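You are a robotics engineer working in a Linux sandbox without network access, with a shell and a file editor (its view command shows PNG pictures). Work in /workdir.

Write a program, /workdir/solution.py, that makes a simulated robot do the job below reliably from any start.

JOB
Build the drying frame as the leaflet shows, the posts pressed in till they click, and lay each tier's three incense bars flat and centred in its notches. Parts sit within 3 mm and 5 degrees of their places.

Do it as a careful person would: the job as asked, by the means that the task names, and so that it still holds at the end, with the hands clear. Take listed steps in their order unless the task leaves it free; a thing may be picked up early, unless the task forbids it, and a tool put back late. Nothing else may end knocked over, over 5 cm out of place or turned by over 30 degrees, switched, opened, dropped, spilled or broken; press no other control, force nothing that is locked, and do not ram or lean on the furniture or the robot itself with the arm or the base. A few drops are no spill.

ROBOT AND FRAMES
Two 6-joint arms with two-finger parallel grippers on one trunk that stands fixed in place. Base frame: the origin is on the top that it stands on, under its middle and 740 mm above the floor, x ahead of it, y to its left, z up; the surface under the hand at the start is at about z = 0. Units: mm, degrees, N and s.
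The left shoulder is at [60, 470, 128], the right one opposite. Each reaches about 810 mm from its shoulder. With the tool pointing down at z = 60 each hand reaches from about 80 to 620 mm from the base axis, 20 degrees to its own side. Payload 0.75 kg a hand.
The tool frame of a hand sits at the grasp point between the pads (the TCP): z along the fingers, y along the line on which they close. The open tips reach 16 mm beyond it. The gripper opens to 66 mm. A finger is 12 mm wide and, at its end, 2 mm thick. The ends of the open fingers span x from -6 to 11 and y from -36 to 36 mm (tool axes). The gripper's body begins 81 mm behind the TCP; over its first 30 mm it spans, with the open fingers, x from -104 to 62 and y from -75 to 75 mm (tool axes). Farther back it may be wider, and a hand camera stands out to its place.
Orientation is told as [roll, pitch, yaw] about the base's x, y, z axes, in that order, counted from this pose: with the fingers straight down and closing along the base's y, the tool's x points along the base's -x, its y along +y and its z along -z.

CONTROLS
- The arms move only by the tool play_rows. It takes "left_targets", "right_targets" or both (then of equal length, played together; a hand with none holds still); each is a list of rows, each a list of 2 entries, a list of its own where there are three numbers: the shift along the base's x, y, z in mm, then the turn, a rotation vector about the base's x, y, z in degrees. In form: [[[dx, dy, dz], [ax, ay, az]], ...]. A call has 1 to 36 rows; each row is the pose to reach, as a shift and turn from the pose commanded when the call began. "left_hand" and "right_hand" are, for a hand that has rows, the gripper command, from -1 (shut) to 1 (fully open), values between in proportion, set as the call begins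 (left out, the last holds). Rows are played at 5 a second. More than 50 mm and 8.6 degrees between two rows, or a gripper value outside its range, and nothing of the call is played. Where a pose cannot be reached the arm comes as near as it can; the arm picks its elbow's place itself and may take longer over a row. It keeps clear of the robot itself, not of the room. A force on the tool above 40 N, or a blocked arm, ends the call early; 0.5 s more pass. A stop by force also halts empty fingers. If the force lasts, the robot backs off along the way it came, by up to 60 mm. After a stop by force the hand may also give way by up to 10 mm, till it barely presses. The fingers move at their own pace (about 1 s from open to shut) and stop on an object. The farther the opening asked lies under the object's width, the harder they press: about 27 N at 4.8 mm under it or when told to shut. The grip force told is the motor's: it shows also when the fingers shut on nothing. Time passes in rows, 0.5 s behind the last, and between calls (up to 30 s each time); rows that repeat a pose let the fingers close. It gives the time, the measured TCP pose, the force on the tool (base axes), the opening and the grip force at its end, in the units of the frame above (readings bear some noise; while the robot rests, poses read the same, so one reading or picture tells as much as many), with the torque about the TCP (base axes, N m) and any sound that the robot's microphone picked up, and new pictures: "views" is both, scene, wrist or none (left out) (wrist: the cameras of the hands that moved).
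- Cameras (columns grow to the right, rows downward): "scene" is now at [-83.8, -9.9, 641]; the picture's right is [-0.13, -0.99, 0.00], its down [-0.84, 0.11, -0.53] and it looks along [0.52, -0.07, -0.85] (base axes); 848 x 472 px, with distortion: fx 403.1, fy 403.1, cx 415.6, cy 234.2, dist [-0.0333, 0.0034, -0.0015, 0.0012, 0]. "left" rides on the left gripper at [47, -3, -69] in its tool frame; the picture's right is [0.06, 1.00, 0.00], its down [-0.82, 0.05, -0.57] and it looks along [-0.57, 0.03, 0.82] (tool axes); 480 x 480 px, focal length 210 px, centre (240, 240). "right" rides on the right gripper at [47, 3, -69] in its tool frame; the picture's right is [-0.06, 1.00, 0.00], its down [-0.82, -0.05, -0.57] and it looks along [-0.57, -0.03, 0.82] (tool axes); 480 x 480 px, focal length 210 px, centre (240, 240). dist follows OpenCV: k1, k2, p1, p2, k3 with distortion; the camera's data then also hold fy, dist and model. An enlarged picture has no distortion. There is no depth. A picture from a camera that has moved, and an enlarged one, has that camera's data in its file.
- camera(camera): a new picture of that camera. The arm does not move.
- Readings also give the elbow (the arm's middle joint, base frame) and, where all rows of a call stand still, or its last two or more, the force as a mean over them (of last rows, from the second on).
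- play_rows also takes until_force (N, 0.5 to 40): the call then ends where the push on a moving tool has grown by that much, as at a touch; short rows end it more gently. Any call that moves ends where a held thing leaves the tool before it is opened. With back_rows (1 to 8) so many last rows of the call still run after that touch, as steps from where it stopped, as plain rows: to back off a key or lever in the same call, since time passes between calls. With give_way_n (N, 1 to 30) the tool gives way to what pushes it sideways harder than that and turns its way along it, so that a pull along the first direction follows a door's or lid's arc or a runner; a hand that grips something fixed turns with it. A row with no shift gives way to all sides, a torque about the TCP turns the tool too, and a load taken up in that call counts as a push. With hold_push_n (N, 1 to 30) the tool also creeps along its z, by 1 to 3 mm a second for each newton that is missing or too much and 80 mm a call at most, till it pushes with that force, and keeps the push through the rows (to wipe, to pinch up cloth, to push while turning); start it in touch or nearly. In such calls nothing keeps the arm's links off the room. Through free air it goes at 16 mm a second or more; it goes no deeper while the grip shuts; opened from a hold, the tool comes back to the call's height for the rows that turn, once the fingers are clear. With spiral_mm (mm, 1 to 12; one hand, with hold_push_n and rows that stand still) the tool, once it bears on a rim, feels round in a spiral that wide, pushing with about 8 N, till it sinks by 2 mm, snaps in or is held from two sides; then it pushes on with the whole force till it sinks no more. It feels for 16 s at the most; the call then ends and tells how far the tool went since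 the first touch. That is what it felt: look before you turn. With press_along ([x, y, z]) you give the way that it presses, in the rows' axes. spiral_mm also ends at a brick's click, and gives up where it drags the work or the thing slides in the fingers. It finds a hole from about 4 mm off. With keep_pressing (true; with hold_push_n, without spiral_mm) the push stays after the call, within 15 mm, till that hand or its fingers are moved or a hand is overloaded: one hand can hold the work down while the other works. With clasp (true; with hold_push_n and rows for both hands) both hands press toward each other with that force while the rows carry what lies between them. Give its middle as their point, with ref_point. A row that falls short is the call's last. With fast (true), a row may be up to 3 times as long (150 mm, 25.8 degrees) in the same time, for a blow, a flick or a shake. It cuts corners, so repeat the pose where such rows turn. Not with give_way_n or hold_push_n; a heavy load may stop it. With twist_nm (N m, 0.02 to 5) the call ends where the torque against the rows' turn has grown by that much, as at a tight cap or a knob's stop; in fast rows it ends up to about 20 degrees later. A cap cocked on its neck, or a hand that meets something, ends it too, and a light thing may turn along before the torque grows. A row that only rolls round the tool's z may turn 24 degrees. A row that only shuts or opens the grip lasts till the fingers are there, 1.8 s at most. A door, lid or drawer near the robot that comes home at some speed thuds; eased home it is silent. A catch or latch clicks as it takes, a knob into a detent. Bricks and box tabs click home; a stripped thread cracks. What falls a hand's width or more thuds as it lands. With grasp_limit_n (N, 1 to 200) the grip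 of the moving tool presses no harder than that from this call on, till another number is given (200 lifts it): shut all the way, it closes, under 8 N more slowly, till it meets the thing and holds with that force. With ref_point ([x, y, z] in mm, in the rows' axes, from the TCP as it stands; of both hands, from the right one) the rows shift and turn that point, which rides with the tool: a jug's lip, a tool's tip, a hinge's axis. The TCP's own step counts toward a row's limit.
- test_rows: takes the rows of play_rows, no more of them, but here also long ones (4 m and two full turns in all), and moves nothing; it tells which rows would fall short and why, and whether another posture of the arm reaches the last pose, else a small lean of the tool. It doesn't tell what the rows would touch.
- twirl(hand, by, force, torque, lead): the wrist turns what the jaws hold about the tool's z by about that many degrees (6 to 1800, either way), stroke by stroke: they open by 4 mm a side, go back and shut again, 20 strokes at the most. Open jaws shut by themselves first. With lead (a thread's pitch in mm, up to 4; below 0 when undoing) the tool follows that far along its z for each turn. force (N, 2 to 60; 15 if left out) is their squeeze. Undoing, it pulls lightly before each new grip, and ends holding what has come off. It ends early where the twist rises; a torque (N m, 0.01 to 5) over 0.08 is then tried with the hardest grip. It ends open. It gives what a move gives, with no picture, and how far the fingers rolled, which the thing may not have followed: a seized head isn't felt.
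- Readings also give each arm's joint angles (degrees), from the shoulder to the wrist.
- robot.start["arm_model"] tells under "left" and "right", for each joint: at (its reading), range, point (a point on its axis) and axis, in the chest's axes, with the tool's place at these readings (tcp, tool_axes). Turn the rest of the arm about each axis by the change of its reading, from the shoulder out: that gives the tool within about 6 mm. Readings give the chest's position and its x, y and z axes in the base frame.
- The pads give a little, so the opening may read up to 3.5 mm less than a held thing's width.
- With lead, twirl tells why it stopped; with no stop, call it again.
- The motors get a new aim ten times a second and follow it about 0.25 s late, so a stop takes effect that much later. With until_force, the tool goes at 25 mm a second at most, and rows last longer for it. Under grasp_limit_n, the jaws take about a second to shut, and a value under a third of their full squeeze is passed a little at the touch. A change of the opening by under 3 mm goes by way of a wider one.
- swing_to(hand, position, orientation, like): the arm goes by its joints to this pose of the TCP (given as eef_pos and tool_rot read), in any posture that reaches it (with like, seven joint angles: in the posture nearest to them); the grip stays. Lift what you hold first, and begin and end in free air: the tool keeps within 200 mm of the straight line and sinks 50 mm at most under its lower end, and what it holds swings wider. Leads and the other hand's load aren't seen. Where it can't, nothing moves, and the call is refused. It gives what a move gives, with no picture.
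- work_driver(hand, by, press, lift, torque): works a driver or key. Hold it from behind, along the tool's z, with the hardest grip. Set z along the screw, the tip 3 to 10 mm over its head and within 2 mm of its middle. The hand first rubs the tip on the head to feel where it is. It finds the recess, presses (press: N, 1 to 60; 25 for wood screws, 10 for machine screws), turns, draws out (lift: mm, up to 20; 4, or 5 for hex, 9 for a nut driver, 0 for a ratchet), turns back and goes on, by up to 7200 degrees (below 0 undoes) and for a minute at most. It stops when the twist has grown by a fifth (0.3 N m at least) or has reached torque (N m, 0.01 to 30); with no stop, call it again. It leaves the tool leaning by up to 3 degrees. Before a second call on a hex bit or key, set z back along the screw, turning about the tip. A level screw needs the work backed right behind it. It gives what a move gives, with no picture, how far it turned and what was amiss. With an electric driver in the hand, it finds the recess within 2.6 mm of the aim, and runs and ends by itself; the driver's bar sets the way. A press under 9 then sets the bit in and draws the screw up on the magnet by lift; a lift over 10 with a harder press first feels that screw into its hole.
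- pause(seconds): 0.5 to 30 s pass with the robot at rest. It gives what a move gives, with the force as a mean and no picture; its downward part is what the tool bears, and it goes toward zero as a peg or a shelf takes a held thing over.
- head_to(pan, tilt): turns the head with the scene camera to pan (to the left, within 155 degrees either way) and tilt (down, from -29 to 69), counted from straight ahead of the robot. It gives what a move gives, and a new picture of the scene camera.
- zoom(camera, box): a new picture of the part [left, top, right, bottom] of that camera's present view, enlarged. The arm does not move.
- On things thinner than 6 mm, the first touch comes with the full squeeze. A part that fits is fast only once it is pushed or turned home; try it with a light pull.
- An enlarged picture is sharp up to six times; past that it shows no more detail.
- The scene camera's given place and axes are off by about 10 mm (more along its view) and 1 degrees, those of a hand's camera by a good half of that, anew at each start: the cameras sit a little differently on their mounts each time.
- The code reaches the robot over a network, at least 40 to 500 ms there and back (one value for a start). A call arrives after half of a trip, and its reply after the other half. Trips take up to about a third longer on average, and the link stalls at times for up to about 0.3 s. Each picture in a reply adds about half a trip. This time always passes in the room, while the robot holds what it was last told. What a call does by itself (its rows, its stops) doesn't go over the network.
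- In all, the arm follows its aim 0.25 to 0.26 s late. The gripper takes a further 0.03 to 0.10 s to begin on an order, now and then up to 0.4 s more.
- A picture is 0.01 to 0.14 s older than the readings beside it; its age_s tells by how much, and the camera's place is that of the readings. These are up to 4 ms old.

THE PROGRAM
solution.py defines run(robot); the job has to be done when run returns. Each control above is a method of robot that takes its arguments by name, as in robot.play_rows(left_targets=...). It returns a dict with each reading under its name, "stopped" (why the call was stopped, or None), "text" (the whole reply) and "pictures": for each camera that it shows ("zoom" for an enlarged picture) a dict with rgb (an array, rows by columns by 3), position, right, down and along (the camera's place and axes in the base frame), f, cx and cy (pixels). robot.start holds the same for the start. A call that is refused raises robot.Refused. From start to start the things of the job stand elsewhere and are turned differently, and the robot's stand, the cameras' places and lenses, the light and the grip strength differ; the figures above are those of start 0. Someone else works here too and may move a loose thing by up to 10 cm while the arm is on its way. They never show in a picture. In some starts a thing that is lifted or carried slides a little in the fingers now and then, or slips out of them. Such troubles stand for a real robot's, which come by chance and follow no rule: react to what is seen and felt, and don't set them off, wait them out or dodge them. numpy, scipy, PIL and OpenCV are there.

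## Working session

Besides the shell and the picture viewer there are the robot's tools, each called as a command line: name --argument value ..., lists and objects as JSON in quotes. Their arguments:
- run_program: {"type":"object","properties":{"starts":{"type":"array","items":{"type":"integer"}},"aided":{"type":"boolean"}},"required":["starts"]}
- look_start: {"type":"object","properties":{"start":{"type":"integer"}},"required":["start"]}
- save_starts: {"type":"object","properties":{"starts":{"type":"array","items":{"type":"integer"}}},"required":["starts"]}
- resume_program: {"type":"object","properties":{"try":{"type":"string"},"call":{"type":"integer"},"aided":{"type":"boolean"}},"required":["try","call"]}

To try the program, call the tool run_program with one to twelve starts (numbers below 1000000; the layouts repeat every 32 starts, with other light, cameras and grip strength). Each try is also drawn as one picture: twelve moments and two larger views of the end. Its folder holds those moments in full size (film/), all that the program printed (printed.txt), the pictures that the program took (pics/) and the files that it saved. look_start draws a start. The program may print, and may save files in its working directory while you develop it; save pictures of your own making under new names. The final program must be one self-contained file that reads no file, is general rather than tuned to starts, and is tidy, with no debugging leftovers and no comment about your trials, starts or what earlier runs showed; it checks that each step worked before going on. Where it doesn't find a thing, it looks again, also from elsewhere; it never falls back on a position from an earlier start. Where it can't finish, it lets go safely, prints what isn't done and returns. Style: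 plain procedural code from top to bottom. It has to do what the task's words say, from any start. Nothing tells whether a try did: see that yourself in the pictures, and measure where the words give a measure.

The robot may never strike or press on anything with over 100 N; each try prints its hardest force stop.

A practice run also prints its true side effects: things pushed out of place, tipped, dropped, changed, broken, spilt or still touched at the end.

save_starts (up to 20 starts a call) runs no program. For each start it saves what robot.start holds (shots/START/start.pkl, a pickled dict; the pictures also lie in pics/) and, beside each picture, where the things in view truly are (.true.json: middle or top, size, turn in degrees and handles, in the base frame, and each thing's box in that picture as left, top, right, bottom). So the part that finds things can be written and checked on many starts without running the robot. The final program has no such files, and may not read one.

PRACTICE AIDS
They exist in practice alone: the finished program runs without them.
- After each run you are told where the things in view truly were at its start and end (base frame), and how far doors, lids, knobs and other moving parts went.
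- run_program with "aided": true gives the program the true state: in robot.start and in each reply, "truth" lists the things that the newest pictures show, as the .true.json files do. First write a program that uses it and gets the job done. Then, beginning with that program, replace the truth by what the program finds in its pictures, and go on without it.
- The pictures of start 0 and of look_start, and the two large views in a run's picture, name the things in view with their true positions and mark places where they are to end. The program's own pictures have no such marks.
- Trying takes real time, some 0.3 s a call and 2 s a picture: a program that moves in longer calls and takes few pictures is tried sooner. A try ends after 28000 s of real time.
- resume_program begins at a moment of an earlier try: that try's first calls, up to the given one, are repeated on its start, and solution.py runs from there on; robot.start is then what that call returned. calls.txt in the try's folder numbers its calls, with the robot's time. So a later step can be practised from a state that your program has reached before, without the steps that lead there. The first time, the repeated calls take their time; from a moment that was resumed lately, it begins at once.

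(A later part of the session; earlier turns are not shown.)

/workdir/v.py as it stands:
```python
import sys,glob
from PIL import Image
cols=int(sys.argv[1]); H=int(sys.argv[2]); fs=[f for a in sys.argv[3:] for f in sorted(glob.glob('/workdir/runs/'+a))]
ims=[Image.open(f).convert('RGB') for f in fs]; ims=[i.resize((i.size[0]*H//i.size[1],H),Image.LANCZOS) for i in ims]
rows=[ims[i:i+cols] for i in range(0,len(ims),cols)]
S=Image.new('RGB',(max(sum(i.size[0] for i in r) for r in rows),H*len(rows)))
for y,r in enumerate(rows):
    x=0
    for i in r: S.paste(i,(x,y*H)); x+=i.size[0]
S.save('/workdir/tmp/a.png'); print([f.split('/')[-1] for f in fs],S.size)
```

View /workdir/tmp/a.png

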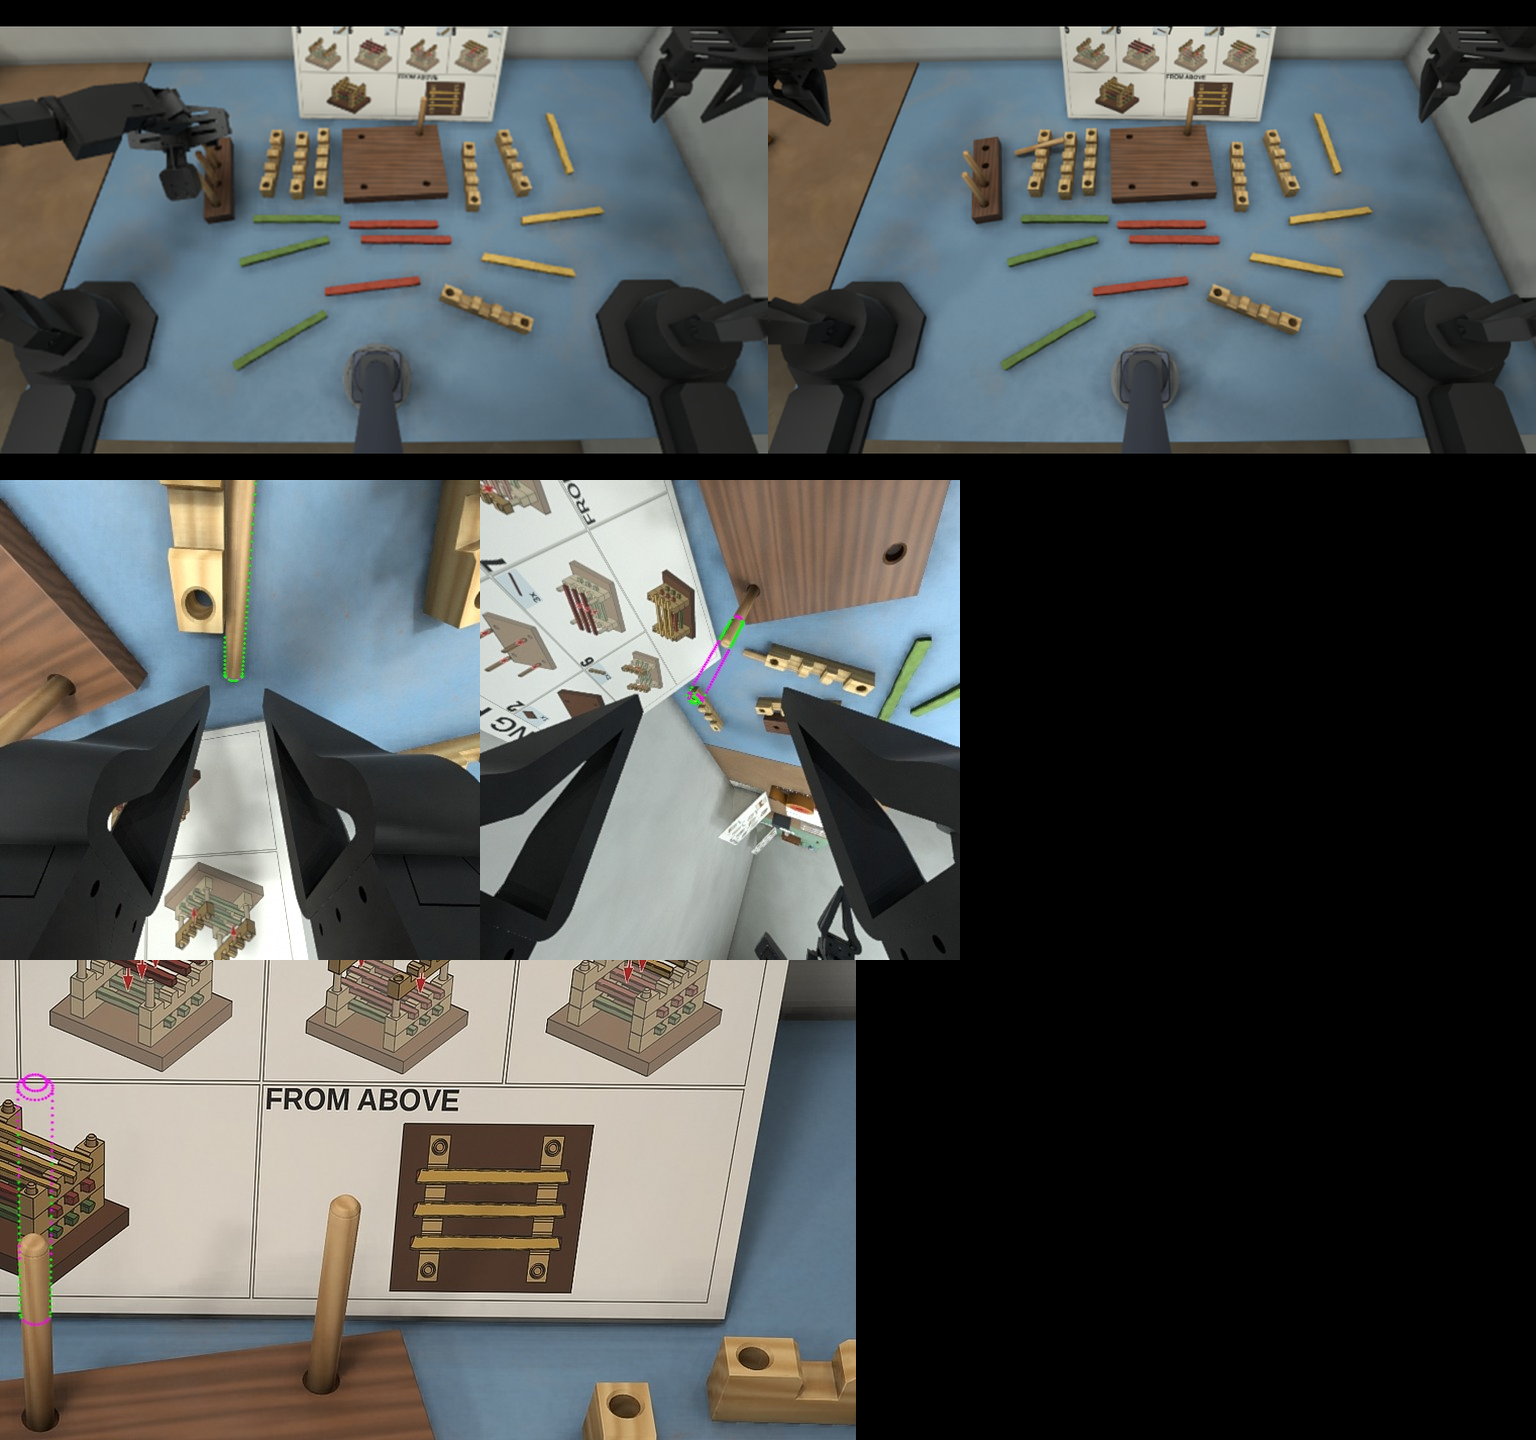

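```bash
cd /workdir && grep -v -E "settle|eye |seat |placed|frame |tied|load " runs/021_start6/dbg.txt | awk -F'[][ ]' '$2>=130 && $2<=440' | awk '!($3=="place" && $(NF-1)<0.4)' | cut -c1-170 | head -120
```

```text
[131 385.7] plan post left 0.43 [364.84 307.72  62.99] [50.69  0.   -6.49] [-0.97  0.    0.26] 36.00 True [-63.  60.  52.]
[134 399.3] look post [-2.63 -2.27  0.07  0.09 -1.02 -0.  ] [1.] [79.] 1.00 0.88
[138 408.4] down [ 0.46  0.13 -0.13]
[140 411.3] shut 10.30 30.00 [ 0.08 -0.63 -0.09 -0.14  0.14  0.39]
[143 421.7] INJECT post [401.95 197.68 140.87] [ 0.83  0.5  -0.25]
[147 427.1] MISHAP the post has slipped out
[156 448.6] place post 0 True [ 600.49 -156.92    2.98] 169.85 0.00 [0.53] 0.41 1.00
[156 448.6] place post 0 True [626.95  26.2    1.21] 12.14 0.00 [0.65] 0.54 1.00
[160 470.0] two views 0 [631.08  25.89  -3.81] [ 0.04 -0.  ] [0.2 0.6] [97. 84.] 0.05 [-0.15  0.14  0.05]
[164 484.6] two views 0 [ 599.91 -156.72    2.35] [ 0.29 -0.  ] [0.34 0.59] [97. 98.] 0.13 [-0.09  0.08  0.04]
[165 484.6] place post 0 False [458.84 128.97  23.01] -4.46 -0.46 [0.85] 0.85 0.83
[169 504.6] two views 0 [471.74 132.73   7.01] [-0.01 -0.13] [0.55 0.6 ] [80. 63.] 0.39 [-0.01 -0.35 -0.17]
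[171 504.6] place post 0 True [624.32  25.81   3.55] 12.21 0.00 [0.64] 0.53 1.00
[171 504.6] place post 0 False [527.44  22.57  66.8 ] -175.91 0.81 [0.95] 0.95 0.54
[175 524.0] two views 0 [536.47  22.72  57.72] [ 0.72 -0.1 ] [0.26 0.55] [97. 20.] 0.06 [0.14 0.1  0.06]
[176 524.0] place post 0 False [458.89 128.98  22.73] -4.50 -0.45 [0.86] 0.86 0.79
[182 533.6] place post 0 True [627.71  19.71   2.43] 9.62 0.00 [0.8] 0.80 0.88
[182 533.6] place post 0 True [391.12 552.66   8.12] -0.32 0.00 [0.45] 0.45 1.00
[182 533.6] place post 0 False [459.72 112.61  26.81] 10.77 -0.50 [0.53] 0.41 1.00
[186 549.3] two views 0 [403.13 565.01  -7.55] [-0.  0.] [0.4  0.46] [96. 97.] 0.46 [-0.19 -0.15 -0.01]
[190 565.7] two views 0 [449.64 111.12  35.31] [-0.47 -0.02] [0.62 0.5 ] [98. 98.] 0.59 [-0.01 -0.14 -0.07]
[191 568.0] [('holder', [388.0, 309.0], 3), ('rail', [407.0, -223.0], 179), ('rail', [418.0, 244.0], 7), ('rail', [632.0, 306.0], 100), ('rail', [391.0, -329.0], 92), ('r
[192 568.0] plan post left 4.65 [449.64 111.12  35.31] [ 37.97   0.   -14.66] [-0.5   0.    0.87] 36.00 True [-63.  60.  52.]
[195 578.2] look post [-0.52  4.04 -0.   -0.04  0.   -0.23] [0.24] [97.] 0.09 1.00
[195 578.2] MISHAP the post is not where it was
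[202 596.2] place post 0 True [624.26  25.94   3.52] 12.41 0.00 [0.65] 0.54 1.00
[206 617.0] two views 0 [634.38  25.76  -7.27] [ 0.06 -0.  ] [0.28 0.6 ] [97. 86.] 0.06 [-0.18  0.18  0.06]
[207 617.0] place post 0 False [458.92 129.14  22.78] -4.53 -0.45 [0.86] 0.86 0.83
[211 635.2] two views 0 [471.87 132.44   7.52] [-0.   -0.13] [0.51 0.7 ] [78. 57.] 0.45 [-0.06  0.29  0.05]
[213 635.2] place post 0 True [627.06  25.84   1.26] 12.36 0.00 [0.65] 0.54 1.00
[214 635.2] place post 0 False [461.25 129.53  20.29] -4.46 -0.45 [0.87] 0.87 0.75
[216 635.2] place post 0 True [ 600.43 -156.87    2.86] 169.68 0.00 [0.54] 0.41 1.00
[220 657.1] two views 0 [ 601.66 -156.67    7.39] [0.27 0.02] [0.56 0.6 ] [97. 97.] 0.39 [0.21 0.16 0.1 ]
[224 662.2] place post 0 True [627.72  19.46   2.38] 9.77 0.00 [0.76] 0.76 0.88
[224 662.2] place post 0 True [429.25 552.55   7.93] -0.38 0.00 [0.44] 0.41 1.00
[224 662.2] place post 0 False [459.71 112.56  26.85] 10.84 -0.50 [0.53] 0.41 1.00
[228 680.6] two views 0 [436.54 564.48  -7.16] [-0. -0.] [0.39 0.45] [96. 97.] 0.32 [-0.2  -0.15 -0.01]
[232 698.2] two views 0 [448.02 111.09  39.4 ] [-0.51 -0.02] [0.77 0.5 ] [98. 98.] 0.66 [ 0.06 -0.49 -0.06]
[233 700.5] [('holder', [388.0, 309.0], 3), ('rail', [407.0, -223.0], 179), ('rail', [418.0, 244.0], 7), ('rail', [632.0, 306.0], 100), ('rail', [391.0, -329.0], 92), ('r
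[234 700.5] plan post left 5.04 [448.02 111.09  39.4 ] [ 24.53   0.   -14.58] [-0.61  0.    0.79] 36.00 True [-63.  60.  52.]
[237 711.5] look post [-0.52  5.13  0.01 -0.14 -0.08 -0.99] [0.27] [97.] 0.13 1.00
[237 711.5] MISHAP the post is not where it was
[245 730.4] place post 0 False [461.22 129.35  20.58] -4.34 -0.46 [0.87] 0.87 0.75
[249 749.4] two views 0 [472.37 132.58   6.85] [-0.01 -0.15] [0.53 0.61] [77. 62.] 0.43 [-0.22  0.21  0.02]
[251 749.4] place post 0 True [624.47  28.03   3.06] 9.08 -0.00 [0.69] 0.69 0.79
[251 749.4] place post 0 False [527.72  22.48  67.6 ] -176.14 0.82 [0.96] 0.96 0.54
[255 769.7] two views 0 [537.31  22.49  58.59] [ 0.74 -0.09] [0.27 0.91] [97. 74.] 0.08 [ 0.07 -0.06 -0.01]
[259 787.7] two views 0 [633.61  28.7   -2.22] [ 0.16 -0.01] [0.14 0.56] [97. 82.] 0.05 [-0.06  0.11  0.04]
[260 787.7] place post 0 False [458.25 128.74  23.67] -4.27 -0.46 [0.85] 0.85 0.83
[262 787.7] place post 0 True [ 600.33 -157.01    2.95] 170.29 0.00 [0.54] 0.41 1.00
[266 807.4] two views 0 [ 604.39 -157.2     9.96] [0.2  0.01] [0.32 0.7 ] [97. 98.] 0.18 [ 0.16 -0.05 -0.04]
[270 812.8] place post 0 True [627.73  19.47   2.39] 9.73 0.00 [0.78] 0.78 0.88
[270 812.8] place post 0 False [457.05 120.34  28.81] 3.25 -0.50 [0.53] 0.53 1.00
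[270 812.8] place post 0 False [525.43  15.71  62.41] 171.72 0.79 [0.73] 0.73 0.50
[274 834.3] two views 0 [628.32  19.97   4.23] [-0.05  0.  ] [0.27 0.78] [97. 85.] 0.06 [0.04 0.03 0.01]
[278 848.9] two views 0 [514.9   15.95  73.35] [ 0.56 -0.11] [0.16 0.62] [82. 64.] 0.03 [ 0.13 -0.08 -0.02]
[282 865.5] two views 0 [456.45 120.21  29.3 ] [-0.5  -0.21] [0.19 0.57] [93. 97.] 0.07 [ 0.03  0.02 -0.01]
[283 865.5] place post 0 True [637.77  28.11   0.99] 19.08 0.00 [0.65] 0.48 0.58
[283 865.5] place post 0 True [639.56  37.46   6.97] 96.01 -0.00 [0.76] 0.76 0.71
[283 865.5] place post 0 False [477.34  20.67 122.86] -16.24 -0.93 [0.77] 0.77 0.67
[287 887.5] two views 0 [640.48  37.42   6.2 ] [-0.02 -0.  ] [0.   0.76] [97. 55.] 0.03 [ 0. -0. -0.]
[291 902.1] two views 0 [466.79  21.33 133.78] [-0.99 -0.15] [0.43 0.67] [89. 57.] 0.04 [0.01 0.12 0.02]
[293 902.1] place post 0 True [385.66 553.54   7.11] -0.36 0.00 [0.46] 0.46 1.00
[297 922.3] two views 0 [392.08 565.05  -7.47] [-0.  0.] [0.39 0.45] [96. 97.] 0.45 [-0.08 -0.14 -0.03]
[300 922.3] place post 0 True [627.68  19.55   2.24] 8.96 -0.00 [0.81] 0.81 0.83
[301 922.3] place post 0 True [651.77  40.73  11.46] 159.86 0.00 [0.51] 0.51 0.54
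[301 922.3] place post 0 True [639.72  28.66   6.63] 19.77 -0.00 [0.62] 0.62 0.75
[305 950.9] two views 0 [683.69  39.68 -11.16] [0.04 0.01] [0.29 0.55] [98. 40.] 0.05 [0.12 0.29 0.15]
[308 954.9] place post 0 True [642.51  33.45   6.48] 7.24 0.00 [0.85] 0.85 0.46
[308 954.9] place post 0 False [472.39  19.45 127.01] 177.10 0.74 [0.84] 0.84 1.00
[309 954.9] place post 0 False [471.82  18.39 125.71] 178.77 0.72 [0.85] 0.85 1.00
[311 954.9] place post 0 True [627.94  32.36   3.69] 13.55 0.00 [0.64] 0.54 1.00
[312 954.9] place post 0 True [627.91  32.65   3.63] 13.41 0.00 [0.67] 0.56 1.00
[312 954.9] place post 0 True [456.07 144.49   3.48] 160.97 -0.00 [0.98] 0.98 0.50
[312 954.9] place post 0 False [431.86 138.18  28.97] 160.95 -0.00 [0.6] 0.60 1.00
[316 985.1] two views 0 [450.96 142.61   9.65] [ 0.01 -0.  ] [0.91 0.92] [95. 65.] 0.94 [ 0.23 -0.78 -0.94]
[317 987.6] [('holder', [388.0, 309.0], 3), ('rail', [407.0, -223.0], 179), ('rail', [418.0, 244.0], 7), ('rail', [632.0, 306.0], 100), ('rail', [391.0, -329.0], 92), ('r
[318 987.6] plan post left 16.90 [450.96 142.61   9.65] [36.9   0.   12.97] [ 0.13  0.   -0.99] 26.00 True [-63.  60.  52.]
[321 1003.3] look post [-2.57 -1.91 -0.25  0.06  0.18 -0.06] [1.] [53.] 1.00 0.83
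[323 1008.9] down [0.28 1.19 0.36]
[325 1011.8] shut 10.50 29.80 [ 0.17  0.38  0.61 -0.    0.06  0.23]
[326 1011.8] STOPPED stopped in row 10 (left hand): the held thing left the tool; the commanded pose is now the measured one
[326 1014.6] MISHAP the post has slipped out
[333 1025.0] place post 0 True [638.6   33.83   5.02] 12.92 0.00 [0.49] 0.43 0.71
[333 1025.0] place post 0 False [475.97  20.44 119.73] 5.36 -0.94 [0.63] 0.63 0.58
[337 1048.5] two views 0 [468.1   19.81 135.09] [-1.    0.03] [0.49 0.42] [97. 97.] 0.05 [ 0.59 -0.17 -0.02]
[341 1067.3] two views 0 [646.03  34.89   2.4 ] [-0.24 -0.01] [0.18 0.31] [96. 64.] 0.05 [-0.1   0.07 -0.  ]
[344 1071.1] place post 0 True [ 600.32 -156.81    3.07] 170.39 0.00 [0.53] 0.41 1.00
[348 1086.2] two views 0 [ 619.4  -160.51   -3.74] [0.19 0.  ] [0.28 0.69] [95. 98.] 0.13 [ 0.18 -0.09 -0.05]
[349 1086.2] place post 0 False [461.36 129.42  21.35] -4.80 -0.44 [0.85] 0.85 0.83
[353 1103.2] two views 0 [471.7  133.07   7.24] [-0.   -0.16] [0.57 0.63] [77. 63.] 0.45 [-0.28  0.28  0.05]
[355 1103.2] place post 0 True [633.23  26.61  -3.57] 12.28 -0.00 [0.61] 0.56 1.00
[355 1103.2] place post 0 False [527.32  22.75  65.46] -176.17 0.78 [0.9] 0.90 0.46
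[359 1122.6] two views 0 [532.82  22.59  58.83] [ 0.67 -0.09] [0.25 0.55] [97. 20.] 0.06 [0.3  0.52 0.25]
[360 1122.6] place post 0 False [463.27 127.66  23.51] -2.38 -0.50 [0.89] 0.89 0.92
[366 1133.1] place post 0 True [627.84  19.43   2.36] 9.29 0.00 [0.78] 0.78 0.88
[366 1133.1] place post 0 True [385.1  552.4    8.45] -0.23 -0.00 [0.46] 0.46 1.00
[370 1153.9] two views 0 [628.05  19.8    4.67] [-0.05 -0.  ] [0.27 0.78] [97. 85.] 0.05 [-0.02  0.02  0.  ]
[374 1167.6] two views 0 [399.07 565.11  -7.72] [-0.  0.] [0.39 0.46] [98. 97.] 0.46 [-0.17  0.05  0.04]
[375 1167.6] place post 0 True [639.57  37.41   6.89] 95.74 0.00 [0.76] 0.68 0.71
[375 1167.6] place post 0 False [476.94  19.68 121.78] 166.17 0.92 [0.76] 0.76 0.67
[379 1188.9] two views 0 [640.09  37.43   6.45] [-0.03  0.  ] [0.   0.78] [97. 55.] 0.03 [ 0.01 -0.01 -0.  ]
[381 1188.9] place post 0 True [378.66 551.65   9.43] -0.34 0.00 [0.47] 0.47 1.00
[384 1188.9] place post 0 True [627.75  19.55   2.37] 9.43 0.00 [0.8] 0.80 0.88
[385 1188.9] place post 0 True [ 599.45 -217.22    4.53] 166.86 -0.00 [0.52] 0.40 1.00
[385 1188.9] place post 0 True [651.69  40.1   11.05] 160.86 0.00 [0.53] 0.53 0.54
[385 1188.9] place post 0 True [637.86  27.71   1.17] 19.14 0.00 [0.69] 0.54 0.75
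[389 1223.2] two views 0 [682.29  38.38  -9.38] [ 0.07 -0.  ] [0.29 0.44] [98. 41.] 0.05 [0.09 0.26 0.14]
[392 1227.3] place post 0 True [ 606.61 -151.84    0.01] 171.94 0.00 [0.53] 0.41 1.00
[392 1227.3] place post 0 True [619.58  34.58  -0.69] 141.66 -0.00 [0.77] 0.48 0.79
[392 1227.3] place post 0 False [472.06  18.51 126.09] 178.13 0.73 [0.81] 0.81 1.00
[396 1243.6] two views 0 [606.42  32.58  11.87] [ 0.19 -0.02] [0.26 0.73] [96. 64.] 0.28 [0.04 0.01 0.01]
[397 1243.6] place post 0 False [471.24  21.76 123.57] -168.78 0.80 [0.62] 0.62 0.71
[397 1243.6] place post 0 True [614.07  34.53   3.76] 141.46 -0.00 [0.8] 0.61 0.67
[399 1243.6] place post 0 True [627.99  32.11   3.82] 13.87 0.00 [0.62] 0.48 1.00
[400 1243.6] place post 0 True [627.94  32.3    3.63] 13.87 0.00 [0.64] 0.54 1.00
[400 1243.6] place post 0 False [460.06 130.98  25.34] -3.20 -0.44 [0.79] 0.79 0.92
[400 1243.6] place post 0 False [433.6  136.74  30.76] 162.67 0.04 [0.71] 0.71 1.00
[407 1273.0] place post 0 True [ 605.87 -238.04    3.33] 150.99 0.00 [0.66] 0.66 1.00
[407 1273.0] place post 0 True [ 612.17 -179.78   -1.59] 156.31 0.00 [0.77] 0.77 0.71
```

```bash
cd /workdir && python3 v.py 2 400 '021_start6/v0169*' '021_start6/v0190*' '021_start6/v0316*'
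```

```text
['v0169_two0_0.jpg', 'v0169_two0_1.jpg', 'v0190_two0_0.jpg', 'v0190_two0_1.jpg', 'v0316_two0_0.jpg', 'v0316_two0_1.jpg'] (1114, 1200)
```

View /workdir/tmp/a.png

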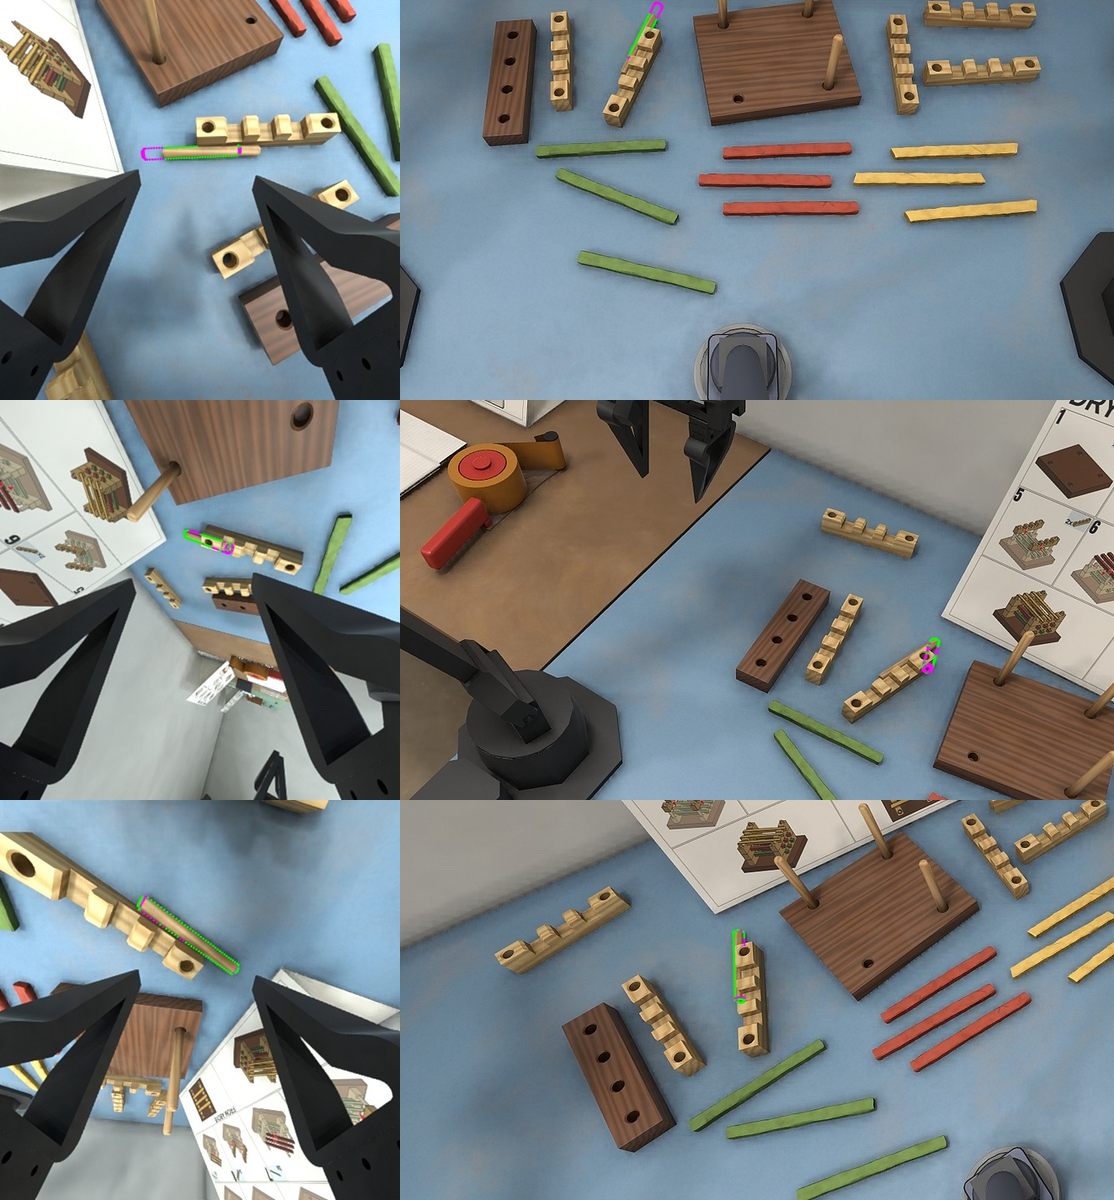

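```bash
cd /workdir && cp -r src old/src_021 && cat t45.py; echo ----; cat mock.py; echo ----; cat mock2.py; echo ----; cat mock3.py; cat ed.py; cat lint.py
```

```text
exec(open('rp.py').read())
# stereo from the scene zoom that found a part and the hover view
def case(run,zoom,hand,kind):
    second,arm=view_at(run,hand); things=list(world.things); first,_=view_at(run,zoom); world.things=things
    L=at(run,hand); plan=[l for c,l in lines(run,r'\] plan') if c<hand][-1]; p=np.array(plan.split('[')[1].split(']')[0].split(),float)
    thing=min(things_of(kind),key=lambda t:norm(t.pose[:3,3]-p))
    print(run,zoom,hand,'mono',thing.pose[:3,3],thing.pose[2,:2],roll_of(kind,thing.pose))
    tr=[t for t in L[zoom][2]['truth'] if norm(np.array(t['centre'])-p)<25]; print('  truth',[(t['centre'],t['yaw'],t['tilt'],t['foot_top_z']) for t in tr])
    triangulate(thing,first,second)
case('019_start0',151,155,'post')
case('019_start0',164,168,'post')
case('019_start2',156,160,'post')
case('019_start2',264,268,'green')
case('019_start2',302,306,'green')
case('019_start2',314,318,'green')
case('019_start2',343,346,'red')
case('019_start2',375,379,'green')
----
"""kinematic stand-in for the robot: catches python errors in planning and handling"""
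exec(open('t24.py').read().split("if __name__")[0])
QUIET=True; _dbg=dbg
def dbg(*a):
    if not QUIET or a[0] in('plan','MISHAP','turn'): _dbg(*a)
snap=lambda *a:None
class Mock:
    class Refused(Exception): pass
    def __init__(s):
        s.r=dict(world.reading); s.cmd={a.name:a.command for a in world.arms}; s.n=0
    def play_rows(s,**k):
        s.n+=1; s.r=dict(s.r,stopped=None,heard='snap')
        for a in world.arms:
            n=a.name
            if n+'_targets' in k:
                rows=np.array(k[n+'_targets']).reshape(-1,6); assert np.isfinite(rows).all() and len(rows)<=36
                P=[s.cmd[n]]+[nudged(s.cmd[n],r) for r in rows]
                for p,q in zip(P,P[1:]): g=gap(p,q); assert norm(g[:3])<50 and norm(g[3:])<8.6,g
                s.cmd[n]=P[-1]; s.r['time_s']=round(s.r['time_s']+len(rows)/5+1,1)
                q=joints_for(a,P[-1]); q=q+LAG[:,0]+LAG[:,1]*weight_torques(a,q); assert np.isfinite(q).all(); T=tool_at(a,q)
                s.r[n+'_eef_pos']=T[:3,3]; s.r[n+'_tool_rot']=Rotation.from_matrix((T@inv(DOWN))[:3,:3]).as_euler('xyz',degrees=True)
                s.r[n+'_joint angles']=np.insert(q*([-1,1,1,-1,1,-1] if n=='left' else 1),2,0)
                if a.load: a.load.pose=T@a.in_hand
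                if n+'_hand' in k:
                    w=(k[n+'_hand']+1)*33
                    for t in world.things:
                        o=inv(t.pose)@T@shift(*PAD); h=SHAPES[t.kind].size/2
                        if t is a.load: w=max(w,2*h[1]-1); t.pose=T@a.in_hand
                        elif (np.abs(o[:3,3])<h+2).all(): w=max(w,(2*h[1] if t.kind=='post' else 2*h[np.abs(o[:3,1]).argmax()])-1)
                    s.r[n+'_width']=w
        return s.r
def fit(views,bodies,others=(),sought=None):
    for b in bodies: b.match=np.ones(len(views)); b.shown=np.ones(len(views))*100
def search(*a): pass
def filled(*a): return 1,1
def hand_view(arm): return Record(eye=guess(tool(arm)@arm.mount,np.zeros(6)))
def scene_view(*a): return Record(eye=guess(np.eye(4),np.zeros(6)))
def survey(): world.sure=True
def test_threaded(view,slot,others): return Record(pose=world.base.pose@slot,score=1,match=1,shown=1,in_sight=1)
def setup(s):
    truth_world(s); world.robot=Mock(); world.random=np.random.default_rng(0); world.snapped=False; world.mishaps=0; world.upset=False; world.sure=True
    for a in world.arms: a.parked=True; follow(a,joint_line(joints(a),a.rest))
    for k in NEEDED:
        if lacking(k): print('lacks',k,lacking(k))
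if __name__=='__main__':
    for s in map(int,sys.argv[1:]):
        setup(s); t=time.time()
        wake_up=lambda r:None; get_bearings=lambda:None
        run(None); print(s,'calls',world.robot.n,'cpu',time.time()-t)
----
exec(open('mock.py').read().split("if __name__=='__main__':\n    for s in map(int,sys.argv[1:]):\n        setup")[0])
LOST=[]
_forget=forget
def forget(t):
    _forget(t); LOST.append(t)
def survey():
    world.sure=True
    while LOST:
        t=LOST.pop(); r=roll_of(t.kind,t.pose); P=t.pose@turn('x',-r); print('  tipped to',r,'tilt',np.degrees(np.arccos(P[2,2])).round())
        add_thing(t.kind,shift(*t.pose[:2,3],rolled_size(SHAPES[t.kind],r)[2]/2)@turn('z',heading(P))@turn('x',r))
for s in map(int,sys.argv[1:]):
    setup(s); t=time.time(); rng=np.random.default_rng(s)
    def roll(t,r): t.pose=shift(*t.pose[:2,3],rolled_size(SHAPES[t.kind],r)[2]/2)@turn('z',heading(t.pose))@turn('x',r)
    R=things_of('rail'); roll(R[0],90); roll(R[1],180); roll(R[2],-90); roll(things_of('green')[0],90); roll(things_of('red')[1],90)
    p=things_of('post')[0]; p.pose=free_spots(p)[rng.integers(30)]
    p=things_of('post')[1]; r=R[3].pose; p.pose=resting_poses(relief(3),(r[:2,3]+r[:2,1]*30+r[:2,0]*34)[None],heading(r)+90,108,12)[0]; print(p.pose)
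    wake_up=lambda r:None; get_bearings=lambda:None
    run(None); print(s,'calls',world.robot.n,'cpu',time.time()-t)
----
exec(open('mock.py').read().split("if __name__=='__main__':\n    for s in map(int,sys.argv[1:]):\n        setup")[0])
_ph=press_home
def press_home(arm,goal):
    if not arm.load.foot_known: return False
    return _ph(arm,goal)
for s in map(int,sys.argv[1:]):
    setup(s); t=time.time(); rng=np.random.default_rng(s)
    for p in things_of('post')[:3]: p.foot_known=False; p.pose=free_spots(p)[rng.integers(30)]
    p.pose=world.base.pose@shift(0,0,18)@turn('z',rng.uniform(0,180))
    [persist(advance) for _ in range(7)]; print(s,'calls',world.robot.n,'cpu',time.time()-t)
def sub(p,old,new,end=None):
    p='/workdir/'+p; s=open(p).read()
    if end is not None:
        i=s.index(old); j=s.index(end,i) if end else len(s); s=s[:i]+new+s[j:]
    else:
        assert s.count(old)==1,(p,old,s.count(old)); s=s.replace(old,new)
    open(p,'w').write(s)
import ast,sys,builtins,symtable
src=open('solution.py').read(); top=symtable.symtable(src,'s','exec')
defined={s.get_name() for s in top.get_symbols() if s.is_assigned() or s.is_imported() or s.is_namespace()}; used=set()
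def walk(t):
    for s in t.get_symbols():
        if s.is_referenced() and (s.is_global() or t is top): used.add(s.get_name())
        if t is not top and t.get_type()=='function' and s.is_local() and s.is_assigned() and not s.is_referenced() and not s.is_parameter() and s.get_name()!='_' and not any(s.get_name() in [x.get_name() for x in c.get_symbols()] for c in t.get_children()): print('unused local',t.get_name(),s.get_name())
    for c in t.get_children(): walk(c)
walk(top)
print('undefined',used-defined-set(dir(builtins))); print('unused',defined-used)
print('long',[(i,len(l)) for i,l in enumerate(src.splitlines(),1) if len(l)>120] if len(sys.argv)>1 else '')
```

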